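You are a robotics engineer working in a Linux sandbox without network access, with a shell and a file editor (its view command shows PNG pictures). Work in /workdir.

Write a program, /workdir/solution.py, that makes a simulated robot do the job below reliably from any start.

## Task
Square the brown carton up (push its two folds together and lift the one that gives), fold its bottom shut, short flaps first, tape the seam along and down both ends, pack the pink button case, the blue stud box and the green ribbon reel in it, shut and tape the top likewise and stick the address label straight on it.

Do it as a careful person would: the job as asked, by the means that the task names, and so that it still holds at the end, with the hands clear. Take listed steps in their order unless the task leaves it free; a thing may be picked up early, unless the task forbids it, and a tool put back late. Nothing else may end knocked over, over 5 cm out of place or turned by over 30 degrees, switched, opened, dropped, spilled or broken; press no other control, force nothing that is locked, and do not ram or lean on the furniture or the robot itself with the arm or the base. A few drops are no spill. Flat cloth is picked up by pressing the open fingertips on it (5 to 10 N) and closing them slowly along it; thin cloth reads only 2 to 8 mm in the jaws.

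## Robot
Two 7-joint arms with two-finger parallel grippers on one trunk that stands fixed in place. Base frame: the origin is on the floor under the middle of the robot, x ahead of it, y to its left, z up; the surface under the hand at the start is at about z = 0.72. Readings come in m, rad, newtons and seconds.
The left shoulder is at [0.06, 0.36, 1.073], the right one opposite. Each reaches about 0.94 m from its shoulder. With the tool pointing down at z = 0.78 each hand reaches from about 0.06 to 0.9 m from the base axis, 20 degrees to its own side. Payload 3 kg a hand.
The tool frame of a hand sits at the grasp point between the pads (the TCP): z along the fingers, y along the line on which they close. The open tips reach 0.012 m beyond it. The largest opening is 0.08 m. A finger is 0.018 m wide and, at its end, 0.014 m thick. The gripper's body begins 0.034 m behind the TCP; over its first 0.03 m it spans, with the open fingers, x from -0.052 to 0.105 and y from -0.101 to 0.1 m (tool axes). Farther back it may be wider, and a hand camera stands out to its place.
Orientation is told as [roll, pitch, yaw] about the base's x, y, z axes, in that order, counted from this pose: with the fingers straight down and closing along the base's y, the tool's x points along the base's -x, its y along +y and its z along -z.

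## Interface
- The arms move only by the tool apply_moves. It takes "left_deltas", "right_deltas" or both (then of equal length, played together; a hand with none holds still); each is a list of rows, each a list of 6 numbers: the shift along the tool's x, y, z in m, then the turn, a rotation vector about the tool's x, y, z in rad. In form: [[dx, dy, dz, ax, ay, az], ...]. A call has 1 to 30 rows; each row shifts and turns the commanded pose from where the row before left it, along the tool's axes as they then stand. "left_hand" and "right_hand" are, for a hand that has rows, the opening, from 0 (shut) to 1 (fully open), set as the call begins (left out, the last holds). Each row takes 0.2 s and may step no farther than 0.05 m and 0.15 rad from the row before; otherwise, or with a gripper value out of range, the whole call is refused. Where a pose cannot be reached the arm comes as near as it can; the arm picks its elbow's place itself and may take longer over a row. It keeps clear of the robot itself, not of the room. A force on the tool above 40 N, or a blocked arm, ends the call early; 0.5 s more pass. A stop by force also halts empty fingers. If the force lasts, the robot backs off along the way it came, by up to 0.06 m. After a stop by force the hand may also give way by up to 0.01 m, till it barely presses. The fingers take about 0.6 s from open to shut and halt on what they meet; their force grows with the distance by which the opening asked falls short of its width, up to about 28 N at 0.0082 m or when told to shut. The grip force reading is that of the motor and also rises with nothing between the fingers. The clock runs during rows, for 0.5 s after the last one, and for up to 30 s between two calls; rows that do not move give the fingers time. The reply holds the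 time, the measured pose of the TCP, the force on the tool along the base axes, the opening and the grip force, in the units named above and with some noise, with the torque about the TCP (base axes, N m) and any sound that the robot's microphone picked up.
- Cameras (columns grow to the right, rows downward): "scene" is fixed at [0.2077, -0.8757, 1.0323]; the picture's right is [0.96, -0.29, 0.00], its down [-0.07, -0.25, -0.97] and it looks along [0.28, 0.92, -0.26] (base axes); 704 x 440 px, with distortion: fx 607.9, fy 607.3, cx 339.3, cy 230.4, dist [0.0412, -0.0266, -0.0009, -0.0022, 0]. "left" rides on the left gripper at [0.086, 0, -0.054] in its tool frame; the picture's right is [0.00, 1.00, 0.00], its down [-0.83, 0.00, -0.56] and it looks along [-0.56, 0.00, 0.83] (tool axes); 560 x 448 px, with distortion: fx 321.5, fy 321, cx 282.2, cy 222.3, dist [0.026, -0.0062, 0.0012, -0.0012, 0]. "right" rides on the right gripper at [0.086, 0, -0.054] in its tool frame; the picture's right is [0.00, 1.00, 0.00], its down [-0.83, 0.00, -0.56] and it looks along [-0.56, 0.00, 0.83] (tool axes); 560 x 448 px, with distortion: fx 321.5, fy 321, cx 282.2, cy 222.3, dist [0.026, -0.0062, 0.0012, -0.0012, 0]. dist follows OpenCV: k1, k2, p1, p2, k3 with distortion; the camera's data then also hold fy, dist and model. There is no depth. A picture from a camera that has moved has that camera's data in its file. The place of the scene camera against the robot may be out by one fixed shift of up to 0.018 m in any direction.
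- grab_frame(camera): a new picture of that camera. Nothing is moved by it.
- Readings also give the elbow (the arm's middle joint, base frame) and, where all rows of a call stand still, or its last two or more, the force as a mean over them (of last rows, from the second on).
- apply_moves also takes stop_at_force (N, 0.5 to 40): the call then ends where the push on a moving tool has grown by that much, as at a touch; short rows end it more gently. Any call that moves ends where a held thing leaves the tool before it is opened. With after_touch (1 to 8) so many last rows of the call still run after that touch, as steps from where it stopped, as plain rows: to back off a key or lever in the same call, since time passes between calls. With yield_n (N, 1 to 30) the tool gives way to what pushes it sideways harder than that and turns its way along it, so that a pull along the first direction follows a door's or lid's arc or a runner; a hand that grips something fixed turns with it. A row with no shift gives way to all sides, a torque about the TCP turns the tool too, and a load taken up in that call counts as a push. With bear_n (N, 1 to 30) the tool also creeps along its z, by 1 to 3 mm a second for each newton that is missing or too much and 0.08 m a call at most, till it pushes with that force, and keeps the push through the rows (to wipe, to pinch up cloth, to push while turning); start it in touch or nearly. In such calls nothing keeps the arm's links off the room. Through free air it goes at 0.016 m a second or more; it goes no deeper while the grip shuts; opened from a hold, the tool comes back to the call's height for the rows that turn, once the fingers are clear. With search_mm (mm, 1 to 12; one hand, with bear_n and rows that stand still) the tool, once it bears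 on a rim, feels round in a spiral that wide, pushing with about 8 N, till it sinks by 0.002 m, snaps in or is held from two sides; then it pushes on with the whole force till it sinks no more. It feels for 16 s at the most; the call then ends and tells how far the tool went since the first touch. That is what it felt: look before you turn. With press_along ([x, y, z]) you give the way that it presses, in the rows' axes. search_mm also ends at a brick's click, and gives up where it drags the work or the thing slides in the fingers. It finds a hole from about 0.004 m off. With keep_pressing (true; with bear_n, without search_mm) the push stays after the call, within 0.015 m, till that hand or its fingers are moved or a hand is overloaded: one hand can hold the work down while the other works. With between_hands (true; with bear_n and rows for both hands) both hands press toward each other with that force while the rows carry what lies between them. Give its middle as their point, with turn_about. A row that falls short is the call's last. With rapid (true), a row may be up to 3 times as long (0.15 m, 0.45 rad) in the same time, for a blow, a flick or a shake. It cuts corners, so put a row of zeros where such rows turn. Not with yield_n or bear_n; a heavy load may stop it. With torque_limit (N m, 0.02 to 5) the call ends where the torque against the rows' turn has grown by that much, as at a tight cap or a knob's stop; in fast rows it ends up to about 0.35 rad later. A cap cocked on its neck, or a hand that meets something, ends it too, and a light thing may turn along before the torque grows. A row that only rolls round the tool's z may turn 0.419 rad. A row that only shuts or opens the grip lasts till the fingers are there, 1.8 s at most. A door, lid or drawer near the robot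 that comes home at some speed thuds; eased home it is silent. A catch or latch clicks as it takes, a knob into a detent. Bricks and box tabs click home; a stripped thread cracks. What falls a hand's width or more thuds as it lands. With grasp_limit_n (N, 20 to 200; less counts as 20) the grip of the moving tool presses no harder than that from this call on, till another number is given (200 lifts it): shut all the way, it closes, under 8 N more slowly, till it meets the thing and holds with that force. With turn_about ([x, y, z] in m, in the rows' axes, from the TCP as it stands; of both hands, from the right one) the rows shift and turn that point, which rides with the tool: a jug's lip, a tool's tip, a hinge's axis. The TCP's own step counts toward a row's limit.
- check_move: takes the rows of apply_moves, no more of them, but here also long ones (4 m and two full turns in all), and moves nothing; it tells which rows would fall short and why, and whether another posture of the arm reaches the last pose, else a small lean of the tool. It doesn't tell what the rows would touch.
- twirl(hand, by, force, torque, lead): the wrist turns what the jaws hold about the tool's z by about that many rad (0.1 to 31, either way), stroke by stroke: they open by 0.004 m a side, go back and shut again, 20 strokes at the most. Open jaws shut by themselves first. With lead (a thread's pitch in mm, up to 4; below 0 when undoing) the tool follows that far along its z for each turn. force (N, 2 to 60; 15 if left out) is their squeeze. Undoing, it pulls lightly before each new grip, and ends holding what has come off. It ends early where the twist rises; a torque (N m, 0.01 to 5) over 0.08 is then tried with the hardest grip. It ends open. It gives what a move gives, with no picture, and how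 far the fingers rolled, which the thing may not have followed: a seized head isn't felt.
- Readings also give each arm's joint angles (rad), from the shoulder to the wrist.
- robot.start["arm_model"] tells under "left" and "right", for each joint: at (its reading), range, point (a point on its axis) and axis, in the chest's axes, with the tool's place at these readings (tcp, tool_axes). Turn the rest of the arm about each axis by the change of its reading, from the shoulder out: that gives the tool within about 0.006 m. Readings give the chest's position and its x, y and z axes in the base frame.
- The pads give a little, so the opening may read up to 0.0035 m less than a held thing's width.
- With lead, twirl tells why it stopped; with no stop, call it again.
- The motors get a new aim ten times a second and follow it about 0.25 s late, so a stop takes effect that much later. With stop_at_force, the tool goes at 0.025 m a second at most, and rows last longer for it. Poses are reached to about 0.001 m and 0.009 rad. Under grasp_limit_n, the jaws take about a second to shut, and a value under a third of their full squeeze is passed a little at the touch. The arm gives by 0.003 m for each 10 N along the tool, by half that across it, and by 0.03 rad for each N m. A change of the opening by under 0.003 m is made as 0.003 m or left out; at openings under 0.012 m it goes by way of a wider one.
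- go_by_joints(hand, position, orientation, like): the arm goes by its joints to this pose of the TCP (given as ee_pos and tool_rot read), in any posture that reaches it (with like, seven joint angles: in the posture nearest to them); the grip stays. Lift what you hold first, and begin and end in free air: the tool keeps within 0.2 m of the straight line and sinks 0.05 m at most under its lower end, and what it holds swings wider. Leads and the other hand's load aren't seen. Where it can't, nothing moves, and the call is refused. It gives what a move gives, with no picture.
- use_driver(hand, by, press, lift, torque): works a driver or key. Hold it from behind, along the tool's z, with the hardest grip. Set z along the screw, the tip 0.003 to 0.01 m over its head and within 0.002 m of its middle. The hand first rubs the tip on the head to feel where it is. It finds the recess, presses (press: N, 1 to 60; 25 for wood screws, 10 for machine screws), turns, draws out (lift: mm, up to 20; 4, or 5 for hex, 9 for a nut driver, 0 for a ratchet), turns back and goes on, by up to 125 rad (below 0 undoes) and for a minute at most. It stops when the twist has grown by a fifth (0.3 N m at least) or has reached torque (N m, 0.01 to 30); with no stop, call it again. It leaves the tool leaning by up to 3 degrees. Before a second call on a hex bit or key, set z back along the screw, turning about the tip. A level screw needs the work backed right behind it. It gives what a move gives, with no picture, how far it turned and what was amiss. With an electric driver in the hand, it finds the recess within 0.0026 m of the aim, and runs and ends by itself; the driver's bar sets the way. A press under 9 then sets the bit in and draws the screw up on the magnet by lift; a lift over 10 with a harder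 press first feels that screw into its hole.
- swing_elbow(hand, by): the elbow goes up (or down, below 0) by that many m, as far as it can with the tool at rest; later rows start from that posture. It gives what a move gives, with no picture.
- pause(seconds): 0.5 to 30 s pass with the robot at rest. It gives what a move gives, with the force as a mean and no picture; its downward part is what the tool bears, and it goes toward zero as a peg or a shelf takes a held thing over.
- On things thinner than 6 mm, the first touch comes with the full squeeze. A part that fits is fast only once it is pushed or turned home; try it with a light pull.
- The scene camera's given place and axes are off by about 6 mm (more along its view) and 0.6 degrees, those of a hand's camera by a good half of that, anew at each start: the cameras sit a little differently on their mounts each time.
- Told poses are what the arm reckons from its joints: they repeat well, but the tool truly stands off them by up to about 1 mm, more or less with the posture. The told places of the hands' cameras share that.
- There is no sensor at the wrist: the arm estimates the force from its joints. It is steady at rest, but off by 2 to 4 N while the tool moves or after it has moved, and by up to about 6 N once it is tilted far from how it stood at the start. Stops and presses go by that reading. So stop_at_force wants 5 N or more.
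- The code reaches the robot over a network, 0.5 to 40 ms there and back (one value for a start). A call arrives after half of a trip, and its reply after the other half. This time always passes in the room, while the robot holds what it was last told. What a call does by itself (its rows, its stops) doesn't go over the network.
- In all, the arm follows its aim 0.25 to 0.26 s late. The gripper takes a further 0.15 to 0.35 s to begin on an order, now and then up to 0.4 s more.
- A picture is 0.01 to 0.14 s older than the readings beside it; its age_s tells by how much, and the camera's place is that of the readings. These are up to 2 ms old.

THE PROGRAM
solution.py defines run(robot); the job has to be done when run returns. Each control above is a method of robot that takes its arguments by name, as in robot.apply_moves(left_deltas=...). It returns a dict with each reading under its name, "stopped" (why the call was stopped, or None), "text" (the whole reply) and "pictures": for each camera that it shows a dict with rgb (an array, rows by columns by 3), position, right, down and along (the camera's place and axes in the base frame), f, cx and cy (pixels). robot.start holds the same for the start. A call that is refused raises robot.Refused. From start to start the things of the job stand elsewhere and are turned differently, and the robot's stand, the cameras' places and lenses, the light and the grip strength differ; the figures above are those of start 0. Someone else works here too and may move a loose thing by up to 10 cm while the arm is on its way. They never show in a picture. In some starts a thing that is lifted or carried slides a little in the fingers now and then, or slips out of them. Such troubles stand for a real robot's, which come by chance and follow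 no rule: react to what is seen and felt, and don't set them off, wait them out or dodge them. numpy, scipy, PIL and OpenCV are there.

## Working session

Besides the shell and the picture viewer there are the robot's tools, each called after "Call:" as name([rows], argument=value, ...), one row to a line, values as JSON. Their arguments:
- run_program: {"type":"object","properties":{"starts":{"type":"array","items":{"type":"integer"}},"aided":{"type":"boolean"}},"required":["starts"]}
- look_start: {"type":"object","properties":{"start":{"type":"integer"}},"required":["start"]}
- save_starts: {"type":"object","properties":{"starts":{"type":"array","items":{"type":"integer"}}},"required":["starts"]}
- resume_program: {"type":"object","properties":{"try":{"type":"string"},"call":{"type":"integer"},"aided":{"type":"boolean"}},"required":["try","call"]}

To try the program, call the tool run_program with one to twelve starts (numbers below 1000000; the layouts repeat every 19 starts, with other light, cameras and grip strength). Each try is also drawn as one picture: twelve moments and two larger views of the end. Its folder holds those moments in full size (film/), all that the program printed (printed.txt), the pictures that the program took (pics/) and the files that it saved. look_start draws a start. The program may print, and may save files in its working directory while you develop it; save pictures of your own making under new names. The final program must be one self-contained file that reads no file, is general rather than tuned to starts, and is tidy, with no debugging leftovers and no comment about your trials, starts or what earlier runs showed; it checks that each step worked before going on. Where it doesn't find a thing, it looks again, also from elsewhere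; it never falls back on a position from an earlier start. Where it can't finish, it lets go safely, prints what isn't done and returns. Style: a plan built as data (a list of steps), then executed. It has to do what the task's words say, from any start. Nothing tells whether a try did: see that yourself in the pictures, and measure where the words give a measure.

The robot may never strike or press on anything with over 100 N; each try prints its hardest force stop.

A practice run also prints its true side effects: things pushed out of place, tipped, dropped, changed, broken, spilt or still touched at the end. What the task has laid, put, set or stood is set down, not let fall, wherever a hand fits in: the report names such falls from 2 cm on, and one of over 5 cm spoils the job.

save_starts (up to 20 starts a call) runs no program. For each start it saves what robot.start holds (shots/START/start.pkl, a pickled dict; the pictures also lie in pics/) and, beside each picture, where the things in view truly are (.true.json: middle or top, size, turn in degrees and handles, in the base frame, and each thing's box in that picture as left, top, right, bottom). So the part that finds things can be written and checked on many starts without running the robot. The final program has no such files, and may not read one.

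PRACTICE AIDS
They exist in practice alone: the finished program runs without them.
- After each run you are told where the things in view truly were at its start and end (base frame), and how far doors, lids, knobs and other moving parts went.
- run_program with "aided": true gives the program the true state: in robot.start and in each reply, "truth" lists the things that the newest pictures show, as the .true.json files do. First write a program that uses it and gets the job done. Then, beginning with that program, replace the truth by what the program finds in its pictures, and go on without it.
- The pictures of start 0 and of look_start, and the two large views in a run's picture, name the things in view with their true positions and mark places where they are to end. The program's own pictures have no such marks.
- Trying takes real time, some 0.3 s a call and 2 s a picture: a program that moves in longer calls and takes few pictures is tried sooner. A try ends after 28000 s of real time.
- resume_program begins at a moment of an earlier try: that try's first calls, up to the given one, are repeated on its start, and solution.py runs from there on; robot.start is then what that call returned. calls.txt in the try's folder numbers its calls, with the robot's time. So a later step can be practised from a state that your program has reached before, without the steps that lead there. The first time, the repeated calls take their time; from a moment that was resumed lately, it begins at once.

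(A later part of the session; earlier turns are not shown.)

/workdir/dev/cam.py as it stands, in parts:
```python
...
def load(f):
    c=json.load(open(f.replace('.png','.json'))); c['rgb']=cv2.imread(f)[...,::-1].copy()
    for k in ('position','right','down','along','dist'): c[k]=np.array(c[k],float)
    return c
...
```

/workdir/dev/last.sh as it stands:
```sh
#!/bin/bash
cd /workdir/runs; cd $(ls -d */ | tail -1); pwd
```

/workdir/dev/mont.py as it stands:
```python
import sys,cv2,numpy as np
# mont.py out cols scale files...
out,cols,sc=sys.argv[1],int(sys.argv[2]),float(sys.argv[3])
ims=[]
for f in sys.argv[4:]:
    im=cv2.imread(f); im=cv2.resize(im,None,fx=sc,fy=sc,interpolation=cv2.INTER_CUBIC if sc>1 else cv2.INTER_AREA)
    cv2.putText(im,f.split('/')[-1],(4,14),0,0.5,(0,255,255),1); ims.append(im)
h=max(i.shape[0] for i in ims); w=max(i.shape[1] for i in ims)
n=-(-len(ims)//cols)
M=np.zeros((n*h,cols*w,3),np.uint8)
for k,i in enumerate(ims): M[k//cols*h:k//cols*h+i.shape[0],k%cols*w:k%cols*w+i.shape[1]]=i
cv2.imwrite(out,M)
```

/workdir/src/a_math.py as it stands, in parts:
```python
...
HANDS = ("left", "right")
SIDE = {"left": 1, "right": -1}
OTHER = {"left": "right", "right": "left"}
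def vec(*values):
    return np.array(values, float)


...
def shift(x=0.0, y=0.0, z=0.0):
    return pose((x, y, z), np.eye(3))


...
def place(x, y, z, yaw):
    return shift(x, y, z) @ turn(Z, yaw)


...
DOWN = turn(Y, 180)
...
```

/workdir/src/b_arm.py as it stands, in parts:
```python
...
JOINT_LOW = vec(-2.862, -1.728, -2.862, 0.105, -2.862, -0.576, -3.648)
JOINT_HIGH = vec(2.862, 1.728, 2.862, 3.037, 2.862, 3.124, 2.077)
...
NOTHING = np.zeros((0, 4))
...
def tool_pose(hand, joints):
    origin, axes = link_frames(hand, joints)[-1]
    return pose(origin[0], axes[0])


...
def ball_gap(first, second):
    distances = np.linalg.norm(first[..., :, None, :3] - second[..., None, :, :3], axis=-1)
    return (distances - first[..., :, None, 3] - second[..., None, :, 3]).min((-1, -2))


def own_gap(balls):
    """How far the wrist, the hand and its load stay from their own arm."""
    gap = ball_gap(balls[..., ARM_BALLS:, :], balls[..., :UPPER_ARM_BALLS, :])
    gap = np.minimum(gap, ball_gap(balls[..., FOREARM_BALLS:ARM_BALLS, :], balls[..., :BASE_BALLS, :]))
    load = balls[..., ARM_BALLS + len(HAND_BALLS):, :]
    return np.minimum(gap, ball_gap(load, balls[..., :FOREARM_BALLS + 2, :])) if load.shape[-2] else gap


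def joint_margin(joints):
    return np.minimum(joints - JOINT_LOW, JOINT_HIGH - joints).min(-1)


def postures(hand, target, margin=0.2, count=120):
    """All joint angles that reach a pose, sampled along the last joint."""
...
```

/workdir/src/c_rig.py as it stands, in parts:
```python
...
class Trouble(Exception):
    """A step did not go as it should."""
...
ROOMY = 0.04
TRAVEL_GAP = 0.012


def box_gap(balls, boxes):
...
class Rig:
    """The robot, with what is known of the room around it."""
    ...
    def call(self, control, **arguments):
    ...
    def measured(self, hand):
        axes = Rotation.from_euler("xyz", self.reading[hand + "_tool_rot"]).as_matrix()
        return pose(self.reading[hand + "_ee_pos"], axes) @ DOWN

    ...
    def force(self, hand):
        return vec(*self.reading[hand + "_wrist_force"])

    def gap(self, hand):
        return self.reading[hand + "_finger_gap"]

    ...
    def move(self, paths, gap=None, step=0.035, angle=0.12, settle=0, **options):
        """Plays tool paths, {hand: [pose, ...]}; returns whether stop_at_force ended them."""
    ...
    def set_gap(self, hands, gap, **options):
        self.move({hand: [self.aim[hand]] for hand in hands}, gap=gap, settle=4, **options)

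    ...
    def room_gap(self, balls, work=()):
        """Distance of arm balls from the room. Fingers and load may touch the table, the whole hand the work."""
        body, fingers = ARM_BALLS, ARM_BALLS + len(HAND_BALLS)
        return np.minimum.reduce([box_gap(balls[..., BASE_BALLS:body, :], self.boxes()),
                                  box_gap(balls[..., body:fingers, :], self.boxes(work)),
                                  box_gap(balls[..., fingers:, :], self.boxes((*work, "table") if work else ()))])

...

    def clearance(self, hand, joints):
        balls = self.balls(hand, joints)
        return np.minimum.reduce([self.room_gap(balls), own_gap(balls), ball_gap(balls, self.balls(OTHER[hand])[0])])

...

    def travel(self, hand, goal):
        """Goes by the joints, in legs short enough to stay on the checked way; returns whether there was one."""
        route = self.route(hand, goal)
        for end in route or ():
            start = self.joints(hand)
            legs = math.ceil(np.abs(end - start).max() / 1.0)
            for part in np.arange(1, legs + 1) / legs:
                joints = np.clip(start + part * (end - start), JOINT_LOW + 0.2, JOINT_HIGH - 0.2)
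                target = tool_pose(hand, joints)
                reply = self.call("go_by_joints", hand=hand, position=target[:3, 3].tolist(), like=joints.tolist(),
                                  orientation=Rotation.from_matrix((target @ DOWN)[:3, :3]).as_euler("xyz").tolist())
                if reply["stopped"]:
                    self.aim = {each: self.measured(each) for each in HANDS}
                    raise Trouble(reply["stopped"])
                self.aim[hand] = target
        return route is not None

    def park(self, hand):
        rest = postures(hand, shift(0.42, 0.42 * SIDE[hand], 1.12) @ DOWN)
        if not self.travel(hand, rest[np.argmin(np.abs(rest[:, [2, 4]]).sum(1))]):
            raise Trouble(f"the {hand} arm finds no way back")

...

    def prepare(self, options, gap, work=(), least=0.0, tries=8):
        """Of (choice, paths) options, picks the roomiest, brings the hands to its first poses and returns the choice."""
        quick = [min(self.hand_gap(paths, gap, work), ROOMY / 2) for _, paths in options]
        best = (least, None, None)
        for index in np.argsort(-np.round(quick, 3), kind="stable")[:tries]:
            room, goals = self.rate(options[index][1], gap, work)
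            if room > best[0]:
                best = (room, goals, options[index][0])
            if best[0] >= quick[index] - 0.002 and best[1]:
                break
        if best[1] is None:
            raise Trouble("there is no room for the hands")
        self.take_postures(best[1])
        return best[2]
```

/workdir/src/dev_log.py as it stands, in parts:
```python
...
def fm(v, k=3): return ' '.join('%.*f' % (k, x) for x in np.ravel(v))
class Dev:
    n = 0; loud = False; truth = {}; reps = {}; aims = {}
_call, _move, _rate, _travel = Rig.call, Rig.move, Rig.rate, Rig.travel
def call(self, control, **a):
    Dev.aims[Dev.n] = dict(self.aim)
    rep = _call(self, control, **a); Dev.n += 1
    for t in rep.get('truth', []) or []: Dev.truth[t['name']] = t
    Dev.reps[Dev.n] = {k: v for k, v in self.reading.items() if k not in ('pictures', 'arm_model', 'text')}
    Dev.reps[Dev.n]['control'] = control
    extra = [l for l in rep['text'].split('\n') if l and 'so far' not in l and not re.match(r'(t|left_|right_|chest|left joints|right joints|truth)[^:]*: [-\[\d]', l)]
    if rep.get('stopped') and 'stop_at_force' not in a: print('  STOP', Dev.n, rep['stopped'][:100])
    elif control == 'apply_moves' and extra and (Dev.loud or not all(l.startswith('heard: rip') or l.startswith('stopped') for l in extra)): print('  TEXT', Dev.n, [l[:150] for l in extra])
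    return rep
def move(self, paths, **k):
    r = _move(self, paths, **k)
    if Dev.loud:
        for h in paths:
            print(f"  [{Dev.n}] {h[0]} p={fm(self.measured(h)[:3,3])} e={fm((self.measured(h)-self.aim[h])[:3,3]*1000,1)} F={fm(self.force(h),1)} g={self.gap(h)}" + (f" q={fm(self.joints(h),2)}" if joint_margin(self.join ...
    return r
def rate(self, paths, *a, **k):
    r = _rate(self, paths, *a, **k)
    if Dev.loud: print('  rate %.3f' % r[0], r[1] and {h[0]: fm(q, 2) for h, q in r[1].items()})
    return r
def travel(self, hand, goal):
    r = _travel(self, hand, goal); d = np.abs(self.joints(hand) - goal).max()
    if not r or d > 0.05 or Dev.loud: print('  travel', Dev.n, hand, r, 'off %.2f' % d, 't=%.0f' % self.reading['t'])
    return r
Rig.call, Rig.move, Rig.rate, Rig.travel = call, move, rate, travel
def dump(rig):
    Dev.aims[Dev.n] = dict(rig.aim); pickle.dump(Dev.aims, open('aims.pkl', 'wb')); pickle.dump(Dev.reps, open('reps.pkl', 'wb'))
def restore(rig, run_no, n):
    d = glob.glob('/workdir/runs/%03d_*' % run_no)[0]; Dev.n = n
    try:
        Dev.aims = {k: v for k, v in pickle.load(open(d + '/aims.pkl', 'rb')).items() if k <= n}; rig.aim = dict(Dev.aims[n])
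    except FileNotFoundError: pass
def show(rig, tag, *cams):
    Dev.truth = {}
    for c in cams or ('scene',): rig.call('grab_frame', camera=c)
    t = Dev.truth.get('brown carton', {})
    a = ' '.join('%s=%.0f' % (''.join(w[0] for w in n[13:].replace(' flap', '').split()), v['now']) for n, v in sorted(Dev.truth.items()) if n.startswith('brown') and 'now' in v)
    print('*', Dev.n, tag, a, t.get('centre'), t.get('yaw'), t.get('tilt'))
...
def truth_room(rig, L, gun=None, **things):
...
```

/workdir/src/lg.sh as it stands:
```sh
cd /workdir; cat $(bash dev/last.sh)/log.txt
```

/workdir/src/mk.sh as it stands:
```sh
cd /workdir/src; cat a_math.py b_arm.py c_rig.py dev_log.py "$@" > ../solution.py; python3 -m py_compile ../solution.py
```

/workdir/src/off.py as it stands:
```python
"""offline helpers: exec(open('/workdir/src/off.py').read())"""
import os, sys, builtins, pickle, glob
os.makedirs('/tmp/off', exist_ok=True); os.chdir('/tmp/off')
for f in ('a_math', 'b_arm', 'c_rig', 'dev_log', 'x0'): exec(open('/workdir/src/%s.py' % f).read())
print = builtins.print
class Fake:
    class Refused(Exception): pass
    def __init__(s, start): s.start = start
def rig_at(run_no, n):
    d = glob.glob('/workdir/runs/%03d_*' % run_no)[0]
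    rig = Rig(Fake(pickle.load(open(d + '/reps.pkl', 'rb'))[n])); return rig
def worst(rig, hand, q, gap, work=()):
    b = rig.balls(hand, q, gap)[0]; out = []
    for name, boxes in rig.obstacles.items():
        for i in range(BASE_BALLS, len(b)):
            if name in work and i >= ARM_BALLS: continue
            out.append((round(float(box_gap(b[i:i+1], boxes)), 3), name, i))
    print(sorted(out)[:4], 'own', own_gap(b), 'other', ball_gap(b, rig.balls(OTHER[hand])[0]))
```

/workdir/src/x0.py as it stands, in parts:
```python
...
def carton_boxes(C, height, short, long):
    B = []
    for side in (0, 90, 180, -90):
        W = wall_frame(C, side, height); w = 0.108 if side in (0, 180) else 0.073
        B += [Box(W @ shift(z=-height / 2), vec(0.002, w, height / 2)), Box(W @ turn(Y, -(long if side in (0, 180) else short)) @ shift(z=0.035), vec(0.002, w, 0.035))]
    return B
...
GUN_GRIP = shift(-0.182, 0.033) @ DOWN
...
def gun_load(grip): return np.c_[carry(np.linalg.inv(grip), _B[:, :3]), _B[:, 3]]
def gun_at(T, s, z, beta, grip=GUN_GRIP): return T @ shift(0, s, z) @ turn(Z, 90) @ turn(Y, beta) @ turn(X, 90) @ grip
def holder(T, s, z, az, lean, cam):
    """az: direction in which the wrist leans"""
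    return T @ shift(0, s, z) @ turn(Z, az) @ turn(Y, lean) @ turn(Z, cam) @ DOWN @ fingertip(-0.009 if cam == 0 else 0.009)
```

```bash
cd /workdir/src; cat > x9.py <<'EOF'
@guarded
def run(rig):
    restore(rig, 63, 423); Dev.loud = True
    G = truth_room(rig, (0.743, -0.11), (0.468, -0.401, 3), feeder=(0.578, 0.195, -110))
    C = place(0.436, -0.1115, 0.72, 1.3); T = C @ shift(z=0.1008)
    rig.obstacles['carton'] = carton_boxes(C, 0.099, 90, 48); grip = GUN_GRIP
    rig.park('left')
    path = [shift(z=0.2) @ G @ shift(0.13) @ grip, shift(z=0.2) @ G @ grip, G @ grip]
    rig.prepare([(0, {'right': path})], 0.05, ('gun',)); show(rig, 'gun', 'right')
    rig.move({'right': [path[1], shift(z=0.02) @ path[2]]}, gap=0.05); rig.move({'right': path[2:]}, step=0.008, settle=1); rig.set_gap(['right'], 0.0)
    rig.move({'right': path[1:2]}, step=0.02); del rig.obstacles['gun']; rig.load['right'] = gun_load(grip); show(rig, 'lifted', 'right')
    R = [gun_at(T, *p, grip) for p in ((.16, 0.04, 97), (.14, -.05, 97), (.1175, -.05, 97), (.1175, 0, 97), (.115, .0064, 95), (.1085, .009, 92), (.09, .008, 92))]
    H = lambda z: holder(T, -0.075, z, 135, 48, 0)
    rig.prepare([(0, {'left': [H(0.07)] + [H(0)] * (len(R) - 1) + [shift(-0.06, 0, 0.06) @ H(0)], 'right': R})], 0.08, ('carton',))
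    show(rig, 'ready', 'left', 'right', 'scene')
    rig.move({'left': [H(0.01)]}, gap=0.08, step=0.015); rig.move({'left': [H(-0.005)]}, step=0.005, settle=1); show(rig, 'held', 'left', 'scene')
    rig.move({'right': R[1:2]}, step=0.02); rig.move({'right': R[2:3]}, step=0.004, settle=2); show(rig, 'wall', 'right', 'scene')
    rig.move({'right': R[3:4]}, step=0.004, settle=1); show(rig, 'up', 'right')
    rig.move({'right': R[4:]}, step=0.004, settle=1); show(rig, 'top', 'left', 'right', 'scene')
EOF
bash mk.sh x0.py x9.py
```

```text
(no output)
```

Call:
resume_program(try="063_start8", call=423, aided=true)

```text
start 8: the program ran to its end; ended at 823 s after 11 calls; force stops 0; side effects: tape gun is still touched; picture: runs/064_start8/film.png
truly, at the start (base frame, m): brown carton middle [0.363, -0.041, 0.722], turned -88.0 degrees; pink button case middle [0.306, 0.15, 0.735], turned 86.0 degrees; brown carton inside top [0.321, -0.042, 0.793], turned -88.0 degrees; blue stud box middle [0.434, 0.137, 0.736], turned -11.0 degrees; green ribbon reel middle [0.577, -0.101, 0.734], turned -7.0 degrees; address label middle [0.553, 0.198, 0.795], turned -106.0 degrees; label feeder middle [0.578, 0.191, 0.757], turned -106.0 degrees; brown carton back top flap middle [0.452, -0.177, 0.731], turned to 0.0 degrees (shut 90.0, open 0.0); leaflet middle [0.743, -0.11, 0.853], turned -90.0 degrees; brown carton back wall middle [0.368, -0.181, 0.731], turned to 178.0 degrees (shut 90.0, open 0.0); brown carton front top flap middle [0.447, -0.038, 0.722], turned to 0.0 degrees (shut 90.0, open 0.0); brown carton left top flap middle [0.441, -0.003, 0.728], turned to 0.0 degrees (shut 90.0, open 0.0); red tape gun middle [0.467, -0.401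, 0.749], turned 3.0 degrees; brown carton left wall middle [0.362, -0.006, 0.728], turned to 2.0 degrees (shut 90.0, open 0.0); brown carton back bottom flap middle [0.285, -0.184, 0.731], turned to 0.0 degrees (shut 90.0, open 0.0); brown carton front bottom flap middle [0.279, -0.044, 0.722], turned to 0.0 degrees (shut 90.0, open 0.0)
truly, at the end (base frame, m): brown carton middle [0.508, -0.109, 0.77], turned -89.0 degrees; blue stud box middle [0.421, -0.165, 0.743], turned -179.0 degrees; green ribbon reel middle [0.464, -0.11, 0.737], turned -146.0 degrees; address label middle [0.553, 0.206, 0.795], turned -110.0 degrees; red tape gun middle [0.468, -0.401, 0.948], turned 3.0 degrees; blue thread cone middle [0.502, -0.56, 0.774], turned -90.0 degrees; rubber pad middle [0.412, -0.522, 0.724], turned -90.0 degrees; red thread cone middle [0.582, -0.518, 0.774], turned -90.0 degrees; brown carton right wall middle [0.438, -0.219, 0.77], turned to 89.2 degrees (shut 90.0, open 0.0); brown carton right top flap middle [0.437, -0.183, 0.816], turned to 87.2 degrees (shut 90.0, open 0.0); rubber pad middle [0.337, -0.57, 0.724], turned -90.0 degrees; rubber pad middle [0.417, -0.61, 0.724], turned -90.0 degrees; yellow thread cone middle [0.582, -0.603, 0.774], turned -90.0 degrees; brown carton right bottom flap middle [0.437, -0.183, 0.725], turned to 89.7 degrees (shut 90.0, open 0.0); brown carton back top flap middle [0.39, -0.114, 0.842], turned to 47.7 degrees (shut 90.0, open 0.0); brown carton front top flap middle [0.481, -0.11, 0.842], turned to 48.0 degrees (shut 90.0, open 0.0)
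truly, parts that move: brown carton back top flap turns from 90 (shut) to 0 (open) degrees: 0 at the start, -59.3 to 90.2 on the way, 47.7 at the end; brown carton back wall turns from 90 (shut) to 0 (open) degrees: 178 at the start, 90.8 to 178 on the way, 90.8 at the end; brown carton front top flap turns from 90 (shut) to 0 (open) degrees: 0 at the start, -58.8 to 90.2 on the way, 48 at the end; brown carton left top flap turns from 90 (shut) to 0 (open) degrees: 0 at the start, 0 to 89.8 on the way, 87.2 at the end; brown carton left wall turns from 90 (shut) to 0 (open) degrees: 2 at the start, 2 to 89.2 on the way, 89.2 at the end; brown carton back bottom flap turns from 90 (shut) to 0 (open) degrees: 0 at the start, 0 to 90 on the way, 90 at the end; brown carton front bottom flap turns from 90 (shut) to 0 (open) degrees: 0 at the start, 0 to 90 on the way, 90 at the end; brown carton right top flap turns from 90 (shut) to 0 (open) degrees: 83.7 at the start, 83.7 to 89.8 on the way, 87.2 at the end
```

```bash
bash /workdir/src/lg.sh; cd /workdir; python3 dev/mont.py /tmp/m.png 4 0.6 $(ls $(bash dev/last.sh)/pics/*.png | tail -16)
```

```text
  travel 427 left True off 0.01 t=812
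  rate 0.036 {'r': '-1.79 -1.16 1.50 2.26 1.21 1.37 -0.94'}
  travel 428 right True off 0.07 t=814
* 429 gun bt=48 ft=48 rb=90 rt=87 rw=89 [0.508, -0.109, 0.77] -89.0 90
  [430] r p=0.428 -0.420 0.769 e=-0.6 0.3 -0.3 F=-0.8 -1.0 0.2 g=0.0507
  [431] r p=0.428 -0.421 0.749 e=0.0 -0.3 0.0 F=1.2 0.4 0.4 g=0.0507
  [432] r p=0.428 -0.421 0.749 e=0.0 -0.3 0.0 F=0.9 0.6 0.8 g=0.0218
  [433] r p=0.428 -0.421 0.949 e=-0.5 -0.2 0.3 F=1.4 0.0 -4.6 g=0.0218
* 434 lifted bt=48 ft=48 rb=90 rt=87 rw=89 [0.508, -0.109, 0.77] -89.0 90
  rate -0.004 {'l': '0.79 0.48 0.11 1.93 -2.23 0.16 -0.85', 'r': '0.20 1.20 0.84 0.97 0.51 2.22 1.30'}
TROUBLE 434 there is no room for the hands
```

View /tmp/m.png

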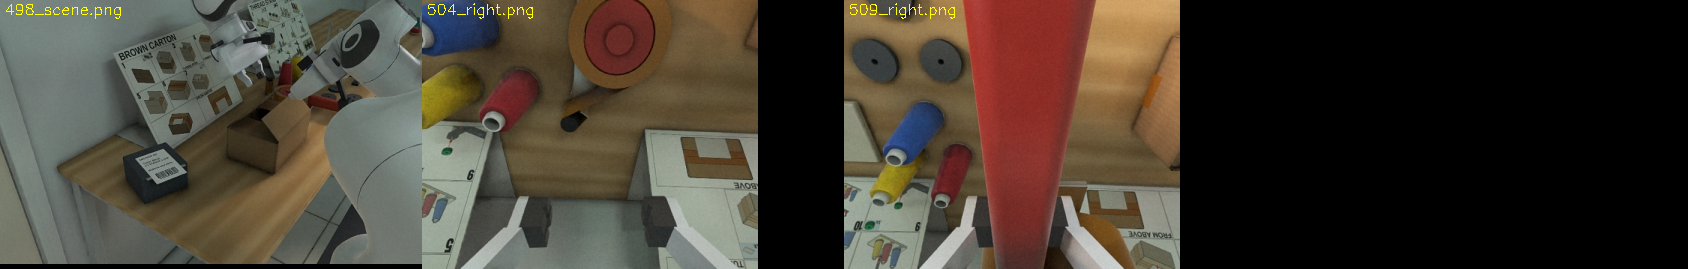

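```bash
cd /workdir/src; python3 - <<'EOF'
s=open('x9.py').read()
a=s.index("    rig.park('left')"); b=s.index("    R = [")
s=s[:a]+"    del rig.obstacles['gun']; rig.load['right'] = gun_load(grip)\n"+s[b:]
s=s.replace("restore(rig, 63, 423)","restore(rig, 64, 434)").replace("'right': R})], 0.08, ('carton',))","'right': R})], 0.08, ('carton',), least=-0.01)")
open('x10.py','w').write(s)
EOF
bash mk.sh x0.py x10.py; cd /workdir; python3 - <<'EOF'
import cv2
im=cv2.imread('runs/064_start8/pics/504_right.png')[0:250,200:450]; cv2.imwrite('/tmp/a.png',cv2.resize(im,None,fx=3,fy=3,interpolation=cv2.INTER_CUBIC))
EOF
```

```text
(no output)
```

Call:
resume_program(try="064_start8", call=434, aided=true)

```text
start 8: the program ran to its end; ended at 844 s after 11 calls; force stops 0; side effects: tape gun is still touched; picture: runs/065_start8/film.png
truly, at the start (base frame, m): brown carton middle [0.363, -0.041, 0.722], turned -88.0 degrees; pink button case middle [0.306, 0.15, 0.735], turned 86.0 degrees; brown carton inside top [0.321, -0.042, 0.793], turned -88.0 degrees; blue stud box middle [0.434, 0.137, 0.736], turned -11.0 degrees; green ribbon reel middle [0.577, -0.101, 0.734], turned -7.0 degrees; address label middle [0.553, 0.198, 0.795], turned -106.0 degrees; label feeder middle [0.578, 0.191, 0.757], turned -106.0 degrees; brown carton back top flap middle [0.452, -0.177, 0.731], turned to 0.0 degrees (shut 90.0, open 0.0); leaflet middle [0.743, -0.11, 0.853], turned -90.0 degrees; brown carton back wall middle [0.368, -0.181, 0.731], turned to 178.0 degrees (shut 90.0, open 0.0); brown carton front top flap middle [0.447, -0.038, 0.722], turned to 0.0 degrees (shut 90.0, open 0.0); brown carton left top flap middle [0.441, -0.003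, 0.728], turned to 0.0 degrees (shut 90.0, open 0.0); red tape gun middle [0.467, -0.401, 0.749], turned 3.0 degrees; brown carton left wall middle [0.362, -0.006, 0.728], turned to 2.0 degrees (shut 90.0, open 0.0); brown carton back bottom flap middle [0.285, -0.184, 0.731], turned to 0.0 degrees (shut 90.0, open 0.0); brown carton front bottom flap middle [0.279, -0.044, 0.722], turned to 0.0 degrees (shut 90.0, open 0.0)
truly, at the end (base frame, m): brown carton middle [0.508, -0.109, 0.77], turned -89.0 degrees; pink button case middle [0.437, -0.051, 0.742], turned 180.0 degrees; address label middle [0.553, 0.206, 0.795], turned -110.0 degrees; red tape gun middle [0.461, -0.402, 1.119], turned 0.0 degrees; brown carton right top flap middle [0.437, -0.183, 0.816], turned to 87.2 degrees (shut 90.0, open 0.0); brown carton back top flap middle [0.39, -0.114, 0.842], turned to 47.7 degrees (shut 90.0, open 0.0); brown carton front top flap middle [0.481, -0.11, 0.842], turned to 48.0 degrees (shut 90.0, open 0.0); brown carton right wall middle [0.438, -0.219, 0.77], turned to 89.2 degrees (shut 90.0, open 0.0); brown carton back wall middle [0.364, -0.114, 0.77], turned to 90.8 degrees (shut 90.0, open 0.0); brown carton left top flap middle [0.434, -0.041, 0.816], turned to 87.2 degrees (shut 90.0, open 0.0); brown carton front bottom flap middle [0.472, -0.11, 0.722], turned to 90.0 degrees (shut 90.0, open 0.0); brown carton left wall middle [0.433, -0.005, 0.77], turned to 89.2 degrees (shut 90.0, open 0.0); brown carton left bottom flap middle [0.434, -0.041, 0.725], turned to 89.7 degrees (shut 90.0, open 0.0); leaflet middle [0.743, -0.11, 0.853], turned -90.0 degrees; rubber pad middle [0.412, -0.522, 0.724], turned -90.0 degrees; blue thread cone middle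 [0.502, -0.56, 0.774], turned -90.0 degrees
truly, parts that move: brown carton back top flap turns from 90 (shut) to 0 (open) degrees: 0 at the start, 0 to 47.7 on the way, 47.7 at the end; brown carton back wall turns from 90 (shut) to 0 (open) degrees: 178 at the start, 90.8 to 178 on the way, 90.8 at the end; brown carton front top flap turns from 90 (shut) to 0 (open) degrees: 0 at the start, 0 to 48 on the way, 48 at the end; brown carton left top flap turns from 90 (shut) to 0 (open) degrees: 0 at the start, 0 to 87.2 on the way, 87.2 at the end; brown carton left wall turns from 90 (shut) to 0 (open) degrees: 2 at the start, 2 to 89.2 on the way, 89.2 at the end; brown carton back bottom flap turns from 90 (shut) to 0 (open) degrees: 0 at the start, 0 to 90 on the way, 90 at the end; brown carton front bottom flap turns from 90 (shut) to 0 (open) degrees: 0 at the start, 0 to 90 on the way, 90 at the end; brown carton right top flap turns from 90 (shut) to 0 (open) degrees: 87.2 at the start, 87.2 to 87.2 on the way, 87.2 at the end
```

```bash
bash /workdir/src/lg.sh; cd /workdir; python3 dev/mont.py /tmp/m.png 4 0.6 $(ls $(bash dev/last.sh)/pics/*.png | tail -12)
```

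```text
  rate -0.004 {'l': '0.79 0.48 0.11 1.93 -2.23 0.16 -0.85', 'r': '0.20 1.20 0.84 0.97 0.51 2.22 1.30'}
  travel 437 left True off 0.02 t=829
  travel 437 right False off 2.33 t=829
  travel 437 right False off 2.33 t=829
  travel 440 left True off 0.01 t=835
  travel 442 right True off 0.01 t=838
  travel 445 left True off 0.03 t=844
  travel 445 right False off 1.81 t=844
TROUBLE 445 the arms find no way to their places
```

View /tmp/m.png

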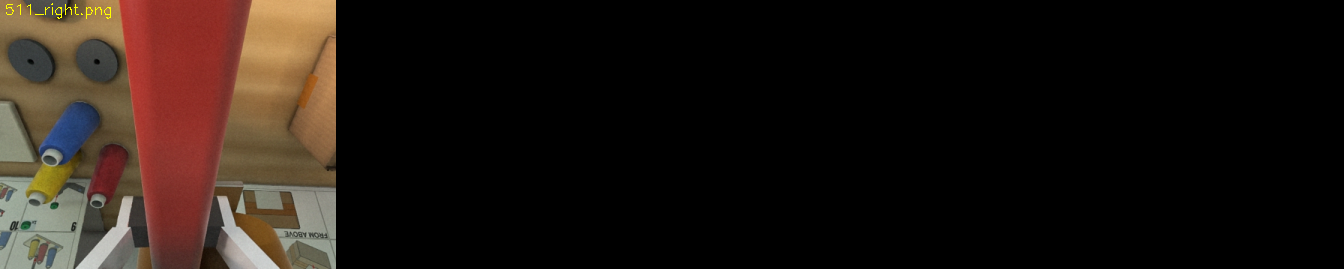

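View /tmp/a.png

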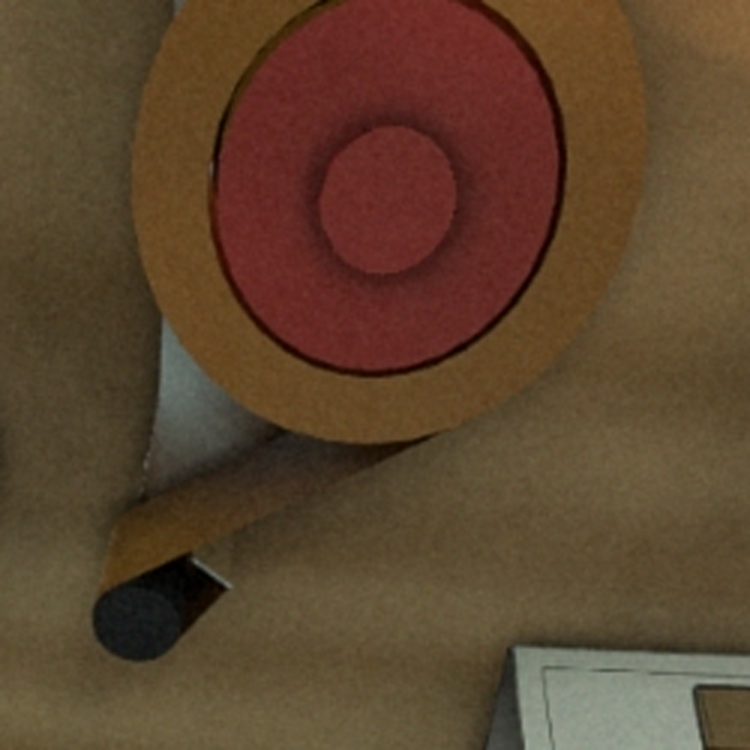

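```bash
cd /workdir/src; python3 - <<'EOF'
s=open('c_rig.py').read()
old=s[s.index('    def clearance'):s.index('    def prepare')]
new='''    def clearance(self, hand, joints, others):
        balls = self.balls(hand, joints)
        return np.minimum.reduce([self.room_gap(balls), own_gap(balls), ball_gap(balls, others)])

    def leg_is_clear(self, hand, start, end, others):
        parts = np.linspace(0, 1, int(np.abs(end - start).max() / 0.05) + 3)
        room = self.clearance(hand, start + parts[:, None] * (end - start), others)
        away = np.minimum(parts, 1 - parts) * np.abs(end - start).max()
        return np.all(room >= np.minimum(ROOMY, min(TRAVEL_GAP, room[0], room[-1]) - 0.002 + 0.05 * away))

    def route(self, hand, goal, standing):
        """Joint angles to pass on a clear way from the arms' given postures to one arm's goal, or None."""
        start, others = standing[hand], self.balls(OTHER[hand], standing[OTHER[hand]])[0]
        if ball_gap(self.balls(hand, goal), others)[0] < 0.004:
            return None
        if self.leg_is_clear(hand, start, goal, others):
            return [goal]
        spread = np.linspace(0.15, 1.0, 240)[:, None] * self.random.normal(size=(240, 7))
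        vias = start + self.random.uniform(-0.1, 1.1, size=(240, 1)) * (goal - start) + spread
        vias = vias[joint_margin(vias) > 0.2]
        reached, leading = [], []
        for via in vias[self.clearance(hand, vias, others) > ROOMY][:40]:
            if self.leg_is_clear(hand, start, via, others):
                if self.leg_is_clear(hand, via, goal, others):
                    return [via, goal]
                reached.append(via)
            elif self.leg_is_clear(hand, via, goal, others):
                leading.append(via)
        return next(([a, b, goal] for a in reached[:8] for b in leading[:8] if self.leg_is_clear(hand, a, b, others)), None)

    def travel(self, hand, route):
        """Goes by the joints, in legs short enough to stay on the checked way."""
        for end in route:
            start = self.joints(hand)
            legs = math.ceil(np.abs(end - start).max() / 1.0)
            for part in np.arange(1, legs + 1) / legs:
                joints = np.clip(start + part * (end - start), JOINT_LOW + 0.2, JOINT_HIGH - 0.2)
                target = tool_pose(hand, joints)
                reply = self.call("go_by_joints", hand=hand, position=target[:3, 3].tolist(), like=joints.tolist(),
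                                  orientation=Rotation.from_matrix((target @ DOWN)[:3, :3]).as_euler("xyz").tolist())
                if reply["stopped"]:
                    self.aim = {each: self.measured(each) for each in HANDS}
                    raise Trouble(reply["stopped"])
                self.aim[hand] = target

    def take_postures(self, goals):
        """Brings the arms to joint goals one after the other, in an order for which there is a way."""
        orders = [list(goals.items()), list(goals.items())[::-1]][:len(goals)]
        for order in orders + [[(hand, REST[hand])] + order for order in orders for hand, _ in order[1:]]:
            standing, routes = {hand: self.joints(hand) for hand in HANDS}, []
            for hand, goal in order:
                routes.append((hand, self.route(hand, goal, standing)))
                standing[hand] = goal
                if routes[-1][1] is None:
                    break
            else:
                for hand, route in routes:
                    self.travel(hand, route)
                return
        raise Trouble("the arms find no way to their places")

    def park(self, *hands):
        self.take_postures({hand: REST[hand] for hand in hands})

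'''
s=s.replace(old,new)
s=s.replace("TRAVEL_GAP = 0.012\n","TRAVEL_GAP = 0.012\nREST = {hand: vec(0.17 * SIDE[hand], -0.55, 0, 2.25, 0, 1.45, 0.17 * SIDE[hand]) for hand in HANDS}\n")
open('c_rig.py','w').write(s)
s=open('dev_log.py').read()
a=s.index('def travel'); b=s.index('Rig.call, Rig.move')
s=s[:a]+'''def travel(self, hand, route):
    _travel(self, hand, route); d = np.abs(self.joints(hand) - route[-1]).max()
    if d > 0.15 or Dev.loud: print('  travel', Dev.n, hand, len(route), 'off %.2f' % d, 't=%.0f' % self.reading['t'])
'''+s[b:]
open('dev_log.py','w').write(s)
EOF
cat > /tmp/t.py <<'EOF'
exec(open('/workdir/src/off.py').read())
for hand in HANDS:
    rest = postures(hand, shift(0.42, 0.42 * SIDE[hand], 1.12) @ DOWN); q=rest[np.argmin(np.abs(rest[:, [2, 4]]).sum(1))]; print(q, tool_pose(hand,REST[hand]))
EOF
python3 /tmp/t.py
```

```text
[-0.1995 -0.6065  0.0294  2.5232  0.0178  1.2248 -0.1814] [[-1.      0.     -0.0083  0.4373]
 [-0.      1.      0.0014  0.2952]
 [ 0.0083  0.0014 -1.      1.2101]
 [ 0.      0.      0.      1.    ]]
[-0.1995 -0.6065  0.0294  2.5232  0.0178  1.2248 -0.1814] [[-1.      0.     -0.0083  0.4373]
 [-0.      1.      0.0014 -0.4248]
 [ 0.0083  0.0014 -1.      1.2101]
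 [ 0.      0.      0.      1.    ]]
```

```bash
cd /workdir/src; python3 - <<'EOF'
s=open('c_rig.py').read()
import re
s=re.sub(r"REST = \{.*\n","REST = vec(-0.2, -0.6, 0, 2.45, 0, 1.29, -0.2)\n",s).replace("REST[hand]","REST")
open('c_rig.py','w').write(s)
s=open('x10.py').read()
s=s.replace("{'left': [H(0.07)] + [H(0)] * (len(R) - 1)","{'left': [shift(-0.1, 0, 0.05) @ H(0.07), H(0.07)] + [H(0)] * (len(R) - 1)").replace("'right': R})]","'right': R[:1] + R})]").replace("rig.move({'left': [H(0.01)]}","rig.move({'left': [H(0.07), H(0.01)]}")
open('x10.py','w').write(s)
EOF
bash mk.sh x0.py x10.py
```

```text
(no output)
```

Call:
resume_program(try="064_start8", call=434, aided=true)

```text
start 8: the program ran to its end; ended at 839 s after 9 calls; force stops 0; side effects: tape gun is still touched; picture: runs/066_start8/film.png
truly, at the start (base frame, m): brown carton middle [0.363, -0.041, 0.722], turned -88.0 degrees; pink button case middle [0.306, 0.15, 0.735], turned 86.0 degrees; brown carton inside top [0.321, -0.042, 0.793], turned -88.0 degrees; blue stud box middle [0.434, 0.137, 0.736], turned -11.0 degrees; green ribbon reel middle [0.577, -0.101, 0.734], turned -7.0 degrees; address label middle [0.553, 0.198, 0.795], turned -106.0 degrees; label feeder middle [0.578, 0.191, 0.757], turned -106.0 degrees; brown carton back top flap middle [0.452, -0.177, 0.731], turned to 0.0 degrees (shut 90.0, open 0.0); leaflet middle [0.743, -0.11, 0.853], turned -90.0 degrees; brown carton back wall middle [0.368, -0.181, 0.731], turned to 178.0 degrees (shut 90.0, open 0.0); brown carton front top flap middle [0.447, -0.038, 0.722], turned to 0.0 degrees (shut 90.0, open 0.0); brown carton left top flap middle [0.441, -0.003, 0.728], turned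 to 0.0 degrees (shut 90.0, open 0.0); red tape gun middle [0.467, -0.401, 0.749], turned 3.0 degrees; brown carton left wall middle [0.362, -0.006, 0.728], turned to 2.0 degrees (shut 90.0, open 0.0); brown carton back bottom flap middle [0.285, -0.184, 0.731], turned to 0.0 degrees (shut 90.0, open 0.0); brown carton front bottom flap middle [0.279, -0.044, 0.722], turned to 0.0 degrees (shut 90.0, open 0.0)
truly, at the end (base frame, m): brown carton middle [0.508, -0.109, 0.77], turned -89.0 degrees; brown carton inside top [0.436, -0.111, 0.728], turned -89.0 degrees; blue stud box middle [0.421, -0.165, 0.743], turned -179.0 degrees; green ribbon reel middle [0.464, -0.11, 0.737], turned -146.0 degrees; address label middle [0.553, 0.206, 0.795], turned -110.0 degrees; red tape gun middle [0.541, -0.003, 1.14], turned 5.0 degrees; brown carton back top flap middle [0.39, -0.114, 0.842], turned to 47.7 degrees (shut 90.0, open 0.0); brown carton right top flap middle [0.437, -0.183, 0.816], turned to 87.2 degrees (shut 90.0, open 0.0); brown carton front top flap middle [0.481, -0.11, 0.842], turned to 48.0 degrees (shut 90.0, open 0.0); brown carton back wall middle [0.364, -0.114, 0.77], turned to 90.8 degrees (shut 90.0, open 0.0); brown carton right wall middle [0.438, -0.219, 0.77], turned to 89.2 degrees (shut 90.0, open 0.0); brown carton left top flap middle [0.434, -0.041, 0.816], turned to 87.2 degrees (shut 90.0, open 0.0); brown carton back bottom flap middle [0.4, -0.114, 0.722], turned to 90.0 degrees (shut 90.0, open 0.0); brown carton left wall middle [0.433, -0.005, 0.77], turned to 89.2 degrees (shut 90.0, open 0.0); brown carton front bottom flap middle [0.472, -0.11, 0.722], turned to 90.0 degrees (shut 90.0, open 0.0); rubber pad middle [0.412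, -0.522, 0.724], turned -90.0 degrees
truly, parts that move: brown carton back top flap turns from 90 (shut) to 0 (open) degrees: 0 at the start, 0 to 47.7 on the way, 47.7 at the end; brown carton back wall turns from 90 (shut) to 0 (open) degrees: 178 at the start, 90.8 to 178 on the way, 90.8 at the end; brown carton front top flap turns from 90 (shut) to 0 (open) degrees: 0 at the start, 0 to 48 on the way, 48 at the end; brown carton left top flap turns from 90 (shut) to 0 (open) degrees: 0 at the start, 0 to 87.2 on the way, 87.2 at the end; brown carton left wall turns from 90 (shut) to 0 (open) degrees: 2 at the start, 2 to 89.2 on the way, 89.2 at the end; brown carton back bottom flap turns from 90 (shut) to 0 (open) degrees: 0 at the start, 0 to 90 on the way, 90 at the end; brown carton front bottom flap turns from 90 (shut) to 0 (open) degrees: 0 at the start, 0 to 90 on the way, 90 at the end; brown carton right wall turns from 90 (shut) to 0 (open) degrees: 89.2 at the start, 89.2 to 89.2 on the way, 89.2 at the end
```

```bash
bash /workdir/src/lg.sh; cd /workdir; python3 dev/mont.py /tmp/m.png 4 0.6 $(ls $(bash dev/last.sh)/pics/*.png | tail -12)
```

```text
  rate 0.014 {'l': '-0.93 -0.63 2.18 2.05 2.24 -0.05 1.65', 'r': '0.47 1.07 0.27 0.92 0.88 2.38 1.12'}
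  travel 436 right None off 0.01 t=827
  travel 439 left None off 0.04 t=833
TROUBLE 442 the robot refused go_by_joints: it found no way there; nothing moved
```

```bash
cd /workdir/src; cat > /tmp/t.py <<'EOF'
exec(open('/workdir/src/off.py').read())
R=pickle.load(open('/workdir/runs/066_start8/reps.pkl','rb'))
for k in range(435,443): print(k,R[k]['left_joint angles'],R[k]['left_ee_pos'],R[k]['right_joint angles'])
rig=rig_at(66,442)
a=rig.joints('left'); g=vec(-0.93,-0.63,2.18,2.05,2.24,-0.05,1.65); rb=rig.balls('right')[0]
rig.load['right']=gun_load(GUN_GRIP); rl=rig.balls('right')[0]
for s in np.linspace(0,1,9):
    q=a+s*(g-a); b=rig.balls('left',q)
    print(s,tool_pose('left',q)[:3,3],ball_gap(b,rb),ball_gap(b,rl),own_gap(b))
EOF
python3 /tmp/t.py
```

```text
435 [-0.194, -0.606, 0.026, 2.522, 0.012, 1.225, -0.178] [0.42, 0.4197, 1.1198] [-0.817, -0.857, 0.648, 2.557, 0.555, 1.292, -0.607]
436 [-0.194, -0.606, 0.026, 2.522, 0.012, 1.225, -0.178] [0.4201, 0.4198, 1.1198] [-0.194, -0.597, -0.005, 2.447, -0.002, 1.293, -0.201]
437 [-0.463, -0.627, 0.763, 2.363, 0.775, 0.806, 0.422] [0.5219, 0.1457, 1.1911] [-0.194, -0.599, -0.005, 2.449, -0.002, 1.293, -0.201]
438 [-0.677, -0.588, 1.47, 2.208, 1.477, 0.34, 1.047] [0.4869, -0.0887, 1.1335] [-0.194, -0.599, -0.005, 2.449, -0.002, 1.293, -0.201]
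439 [-0.911, -0.646, 2.164, 2.056, 2.224, -0.042, 1.691] [0.3359, -0.1843, 0.9554] [-0.194, -0.599, -0.005, 2.449, -0.002, 1.292, -0.201]
440 [-0.915, -0.642, 2.168, 2.056, 2.218, -0.042, 1.691] [0.3358, -0.1844, 0.9554] [-0.082, -0.965, -0.059, 2.279, -0.033, 1.185, -0.48]
441 [-0.915, -0.644, 2.168, 2.056, 2.218, -0.042, 1.691] [0.3357, -0.1845, 0.9554] [0.098, -0.288, 0.052, 1.824, 0.272, 1.585, 0.049]
442 [-0.915, -0.642, 2.168, 2.056, 2.218, -0.042, 1.691] [0.3358, -0.1844, 0.9554] [0.288, 0.389, 0.157, 1.37, 0.572, 1.983, 0.585]
0.0 [ 0.3357 -0.1842  0.9557] [0.0869] [0.0869] [0.1369]
0.125 [ 0.3358 -0.1841  0.9557] [0.087] [0.087] [0.1368]
0.25 [ 0.3359 -0.184   0.9557] [0.0871] [0.0871] [0.1368]
0.375 [ 0.336  -0.184   0.9558] [0.0871] [0.0871] [0.1367]
0.5 [ 0.3361 -0.1839  0.9558] [0.0872] [0.0872] [0.1367]
0.625 [ 0.3362 -0.1838  0.9559] [0.0873] [0.0873] [0.1366]
0.75 [ 0.3363 -0.1837  0.9559] [0.0874] [0.0874] [0.1366]
0.875 [ 0.3364 -0.1836  0.956 ] [0.0876] [0.0876] [0.1365]
1.0 [ 0.3365 -0.1835  0.956 ] [0.0877] [0.0877] [0.1365]
```

```bash
cd /workdir/src; cat >> /tmp/t.py <<'EOF'
rig.load['right']=NOTHING
a=rig.joints('right'); g=vec(0.47,1.07,0.27,0.92,0.88,2.38,1.12); lb=rig.balls('left')[0]
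for s in np.linspace(0,1,9):
    q=a+s*(g-a); b=rig.balls('right',q)
    print(s,tool_pose('right',q)[:3,3],ball_gap(b,lb),own_gap(b))
EOF
python3 /tmp/t.py | tail -9; python3 - <<'EOF'
s=open('c_rig.py').read()
old=s[s.index('    def travel'):s.index('    def take_postures')]
new='''    def travel(self, hand, route):
        """Goes by the joints, in legs short enough to stay on the checked way; by rows where a leg is refused."""
        for end in route:
            legs = np.linspace(self.joints(hand), end, math.ceil(np.abs(end - self.joints(hand)).max()) + 1)[1:]
            for joints in np.clip(legs, JOINT_LOW + 0.2, JOINT_HIGH - 0.2):
                target = tool_pose(hand, joints)
                try:
                    reply = self.call("go_by_joints", hand=hand, position=target[:3, 3].tolist(), like=joints.tolist(),
                                      orientation=Rotation.from_matrix((target @ DOWN)[:3, :3]).as_euler("xyz").tolist())
                except Trouble:
                    self.move({hand: [tool_pose(hand, between) for between in np.linspace(self.joints(hand), joints, 10)[1:]]})
                    continue
                if reply["stopped"]:
                    self.aim = {each: self.measured(each) for each in HANDS}
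                    raise Trouble(reply["stopped"])
                self.aim[hand] = target

'''
s=s.replace(old,new); open('c_rig.py','w').write(s)
s=open('dev_log.py').read()
s=s.replace("    rep = _call(self, control, **a); Dev.n += 1\n","    try: rep = _call(self, control, **a)\n    except Trouble as e: print('  REFUSED', Dev.n, e, a.get('hand'), a.get('like') and fm(a['like'], 2)); raise\n    Dev.n += 1\n")
a=s.index('def travel'); b=s.index('Rig.call, Rig.move')
print(s[a:b])
open('dev_log.py','w').write(s)
EOF
bash mk.sh x0.py x10.py
```

```text
0.0 [ 0.511  -0.0231  1.1674] [0.0869] [0.1487]
0.125 [ 0.5035 -0.0009  1.1507] [0.0882] [0.1479]
0.25 [0.4949 0.0197 1.1342] [0.0895] [0.1471]
0.375 [0.4853 0.0386 1.1177] [0.0908] [0.1464]
0.5 [0.475  0.0556 1.1014] [0.0895] [0.1456]
0.625 [0.4641 0.0706 1.0852] [0.0855] [0.1448]
0.75 [0.4529 0.0837 1.0689] [0.0655] [0.1396]
0.875 [0.4414 0.0948 1.0524] [0.0409] [0.133]
1.0 [0.4299 0.1037 1.0357] [0.013] [0.1259]
```

```bash
cd /workdir/src; python3 - <<'EOF'
s=open('dev_log.py').read()
head=s[:s.index('_call, _move')]
tail=s[s.rindex('def dump(rig)'):]
mid='''_call, _move, _rate, _travel = Rig.call, Rig.move, Rig.rate, Rig.travel
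def call(self, control, **a):
    Dev.aims[Dev.n] = dict(self.aim)
    try: rep = _call(self, control, **a)
    except Trouble as e: print('  REFUSED', Dev.n, e, a.get('hand'), a.get('like') and fm(a['like'], 2)); raise
    Dev.n += 1
    for t in rep.get('truth', []) or []: Dev.truth[t['name']] = t
    Dev.reps[Dev.n] = {k: v for k, v in self.reading.items() if k not in ('pictures', 'arm_model', 'text')}
    Dev.reps[Dev.n]['control'] = control
    extra = [l for l in rep['text'].split('\\n') if l and 'so far' not in l and not re.match(r'(t|left_|right_|chest|left joints|right joints|truth)[^:]*: [-\\[\\d]', l)]
    if rep.get('stopped') and 'stop_at_force' not in a: print('  STOP', Dev.n, rep['stopped'][:160])
    elif control != 'grab_frame' and [l for l in extra if not l.startswith(('stopped', 'taken')) and (Dev.loud or l != 'heard: rip')]: print('  TEXT', Dev.n, [l[:150] for l in extra], rep.get('heard'))
    return rep
def move(self, paths, **k):
    r = _move(self, paths, **k)
    if Dev.loud:
        for h in paths:
            print(f"  [{Dev.n}] {h[0]} p={fm(self.measured(h)[:3,3])} e={fm((self.measured(h)-self.aim[h])[:3,3]*1000,1)} F={fm(self.force(h),1)} g={self.gap(h)}" + (f" q={fm(self.joints(h),2)}" if joint_margin(self.joints(h)) < 0.1 else ''))
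    return r
def rate(self, paths, *a, **k):
    r = _rate(self, paths, *a, **k)
    if Dev.loud: print('  rate %.3f' % r[0], r[1] and {h[0]: fm(q, 2) for h, q in r[1].items()})
    return r
def travel(self, hand, route):
    _travel(self, hand, route); d = np.abs(self.joints(hand) - route[-1]).max()
    if d > 0.15 or Dev.loud: print('  travel', Dev.n, hand, len(route), 'off %.2f' % d, 't=%.0f' % self.reading['t'])
Rig.call, Rig.move, Rig.rate, Rig.travel = call, move, rate, travel
'''
open('dev_log.py','w').write(head+mid+tail)
EOF
bash mk.sh x0.py x10.py
```

```text
(no output)
```

Call:
resume_program(try="064_start8", call=434, aided=true)

```text
start 8: the program ran to its end; ended at 845 s after 14 calls; force stops 0; side effects: tape gun is still touched; picture: runs/067_start8/film.png
truly, at the start (base frame, m): brown carton middle [0.363, -0.041, 0.722], turned -88.0 degrees; pink button case middle [0.306, 0.15, 0.735], turned 86.0 degrees; brown carton inside top [0.321, -0.042, 0.793], turned -88.0 degrees; blue stud box middle [0.434, 0.137, 0.736], turned -11.0 degrees; green ribbon reel middle [0.577, -0.101, 0.734], turned -7.0 degrees; address label middle [0.553, 0.198, 0.795], turned -106.0 degrees; label feeder middle [0.578, 0.191, 0.757], turned -106.0 degrees; brown carton back top flap middle [0.452, -0.177, 0.731], turned to 0.0 degrees (shut 90.0, open 0.0); leaflet middle [0.743, -0.11, 0.853], turned -90.0 degrees; brown carton back wall middle [0.368, -0.181, 0.731], turned to 178.0 degrees (shut 90.0, open 0.0); brown carton front top flap middle [0.447, -0.038, 0.722], turned to 0.0 degrees (shut 90.0, open 0.0); brown carton left top flap middle [0.441, -0.003, 0.728], turned to 0.0 degrees (shut 90.0, open 0.0);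 red tape gun middle [0.467, -0.401, 0.749], turned 3.0 degrees; brown carton left wall middle [0.362, -0.006, 0.728], turned to 2.0 degrees (shut 90.0, open 0.0); brown carton back bottom flap middle [0.285, -0.184, 0.731], turned to 0.0 degrees (shut 90.0, open 0.0); brown carton front bottom flap middle [0.279, -0.044, 0.722], turned to 0.0 degrees (shut 90.0, open 0.0)
truly, at the end (base frame, m): brown carton middle [0.508, -0.109, 0.77], turned -89.0 degrees; pink button case middle [0.437, -0.051, 0.742], turned 180.0 degrees; green ribbon reel middle [0.464, -0.11, 0.737], turned -146.0 degrees; address label middle [0.553, 0.206, 0.795], turned -110.0 degrees; red tape gun middle [0.43, 0.115, 0.995], turned -94.0 degrees; brown carton back top flap middle [0.39, -0.114, 0.842], turned to 47.7 degrees (shut 90.0, open 0.0); brown carton right top flap middle [0.437, -0.183, 0.816], turned to 87.2 degrees (shut 90.0, open 0.0); brown carton front top flap middle [0.481, -0.11, 0.842], turned to 48.0 degrees (shut 90.0, open 0.0); brown carton back wall middle [0.364, -0.114, 0.77], turned to 90.8 degrees (shut 90.0, open 0.0); brown carton right wall middle [0.438, -0.219, 0.77], turned to 89.2 degrees (shut 90.0, open 0.0); brown carton left top flap middle [0.434, -0.041, 0.816], turned to 87.2 degrees (shut 90.0, open 0.0); brown carton left wall middle [0.433, -0.005, 0.77], turned to 89.2 degrees (shut 90.0, open 0.0); brown carton front bottom flap middle [0.472, -0.11, 0.722], turned to 90.0 degrees (shut 90.0, open 0.0); brown carton left bottom flap middle [0.434, -0.041, 0.725], turned to 89.7 degrees (shut 90.0, open 0.0); label feeder middle [0.577, 0.197, 0.757], turned -110.0 degrees; rubber pad middle [0.412, -0.522, 0.724], turned -90.0 degrees
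truly, parts that move: brown carton back top flap turns from 90 (shut) to 0 (open) degrees: 0 at the start, 0 to 47.7 on the way, 47.7 at the end; brown carton back wall turns from 90 (shut) to 0 (open) degrees: 178 at the start, 90.8 to 178 on the way, 90.8 at the end; brown carton front top flap turns from 90 (shut) to 0 (open) degrees: 0 at the start, 0 to 48 on the way, 48 at the end; brown carton left top flap turns from 90 (shut) to 0 (open) degrees: 0 at the start, 0 to 87.2 on the way, 87.2 at the end; brown carton left wall turns from 90 (shut) to 0 (open) degrees: 2 at the start, 2 to 89.2 on the way, 89.2 at the end; brown carton back bottom flap turns from 90 (shut) to 0 (open) degrees: 0 at the start, 0 to 0 on the way, 0 at the end; brown carton front bottom flap turns from 90 (shut) to 0 (open) degrees: 0 at the start, 0 to 90 on the way, 90 at the end; brown carton right wall turns from 90 (shut) to 0 (open) degrees: 89.2 at the start, 89.2 to 89.2 on the way, 89.2 at the end
```

```bash
bash /workdir/src/lg.sh; cd /workdir; python3 dev/mont.py /tmp/m.png 4 0.6 $(ls $(bash dev/last.sh)/pics/*.png | tail -12)
```

```text
  rate 0.014 {'l': '-0.93 -0.63 2.18 2.05 2.24 -0.05 1.65', 'r': '0.47 1.07 0.27 0.92 0.88 2.38 1.12'}
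  travel 436 right 1 off 0.01 t=827
  travel 439 left 1 off 0.04 t=833
  REFUSED 442 the robot refused go_by_joints: it found no way there; nothing moved right 0.47 1.07 0.27 0.92 0.88 2.38 1.12
  [443] r p=0.431 0.104 1.038 e=-0.4 0.2 0.4 F=2.9 10.1 -3.7 g=0.0218
  travel 443 right 2 off 1.15 t=844
* 446 ready bt=48 bw=91 fb=90 ft=48 lb=90 lt=87 lw=89 rt=87 rw=89 [0.508, -0.109, 0.77] -89.0 90
  TEXT 447 ['left hand out of reach, approached as far as the arm can: row 1 (row 1: the arm would meet the other arm; short by 0.014 m and 0.0 rad)'] None
TROUBLE 447 a pose was out of reach
```

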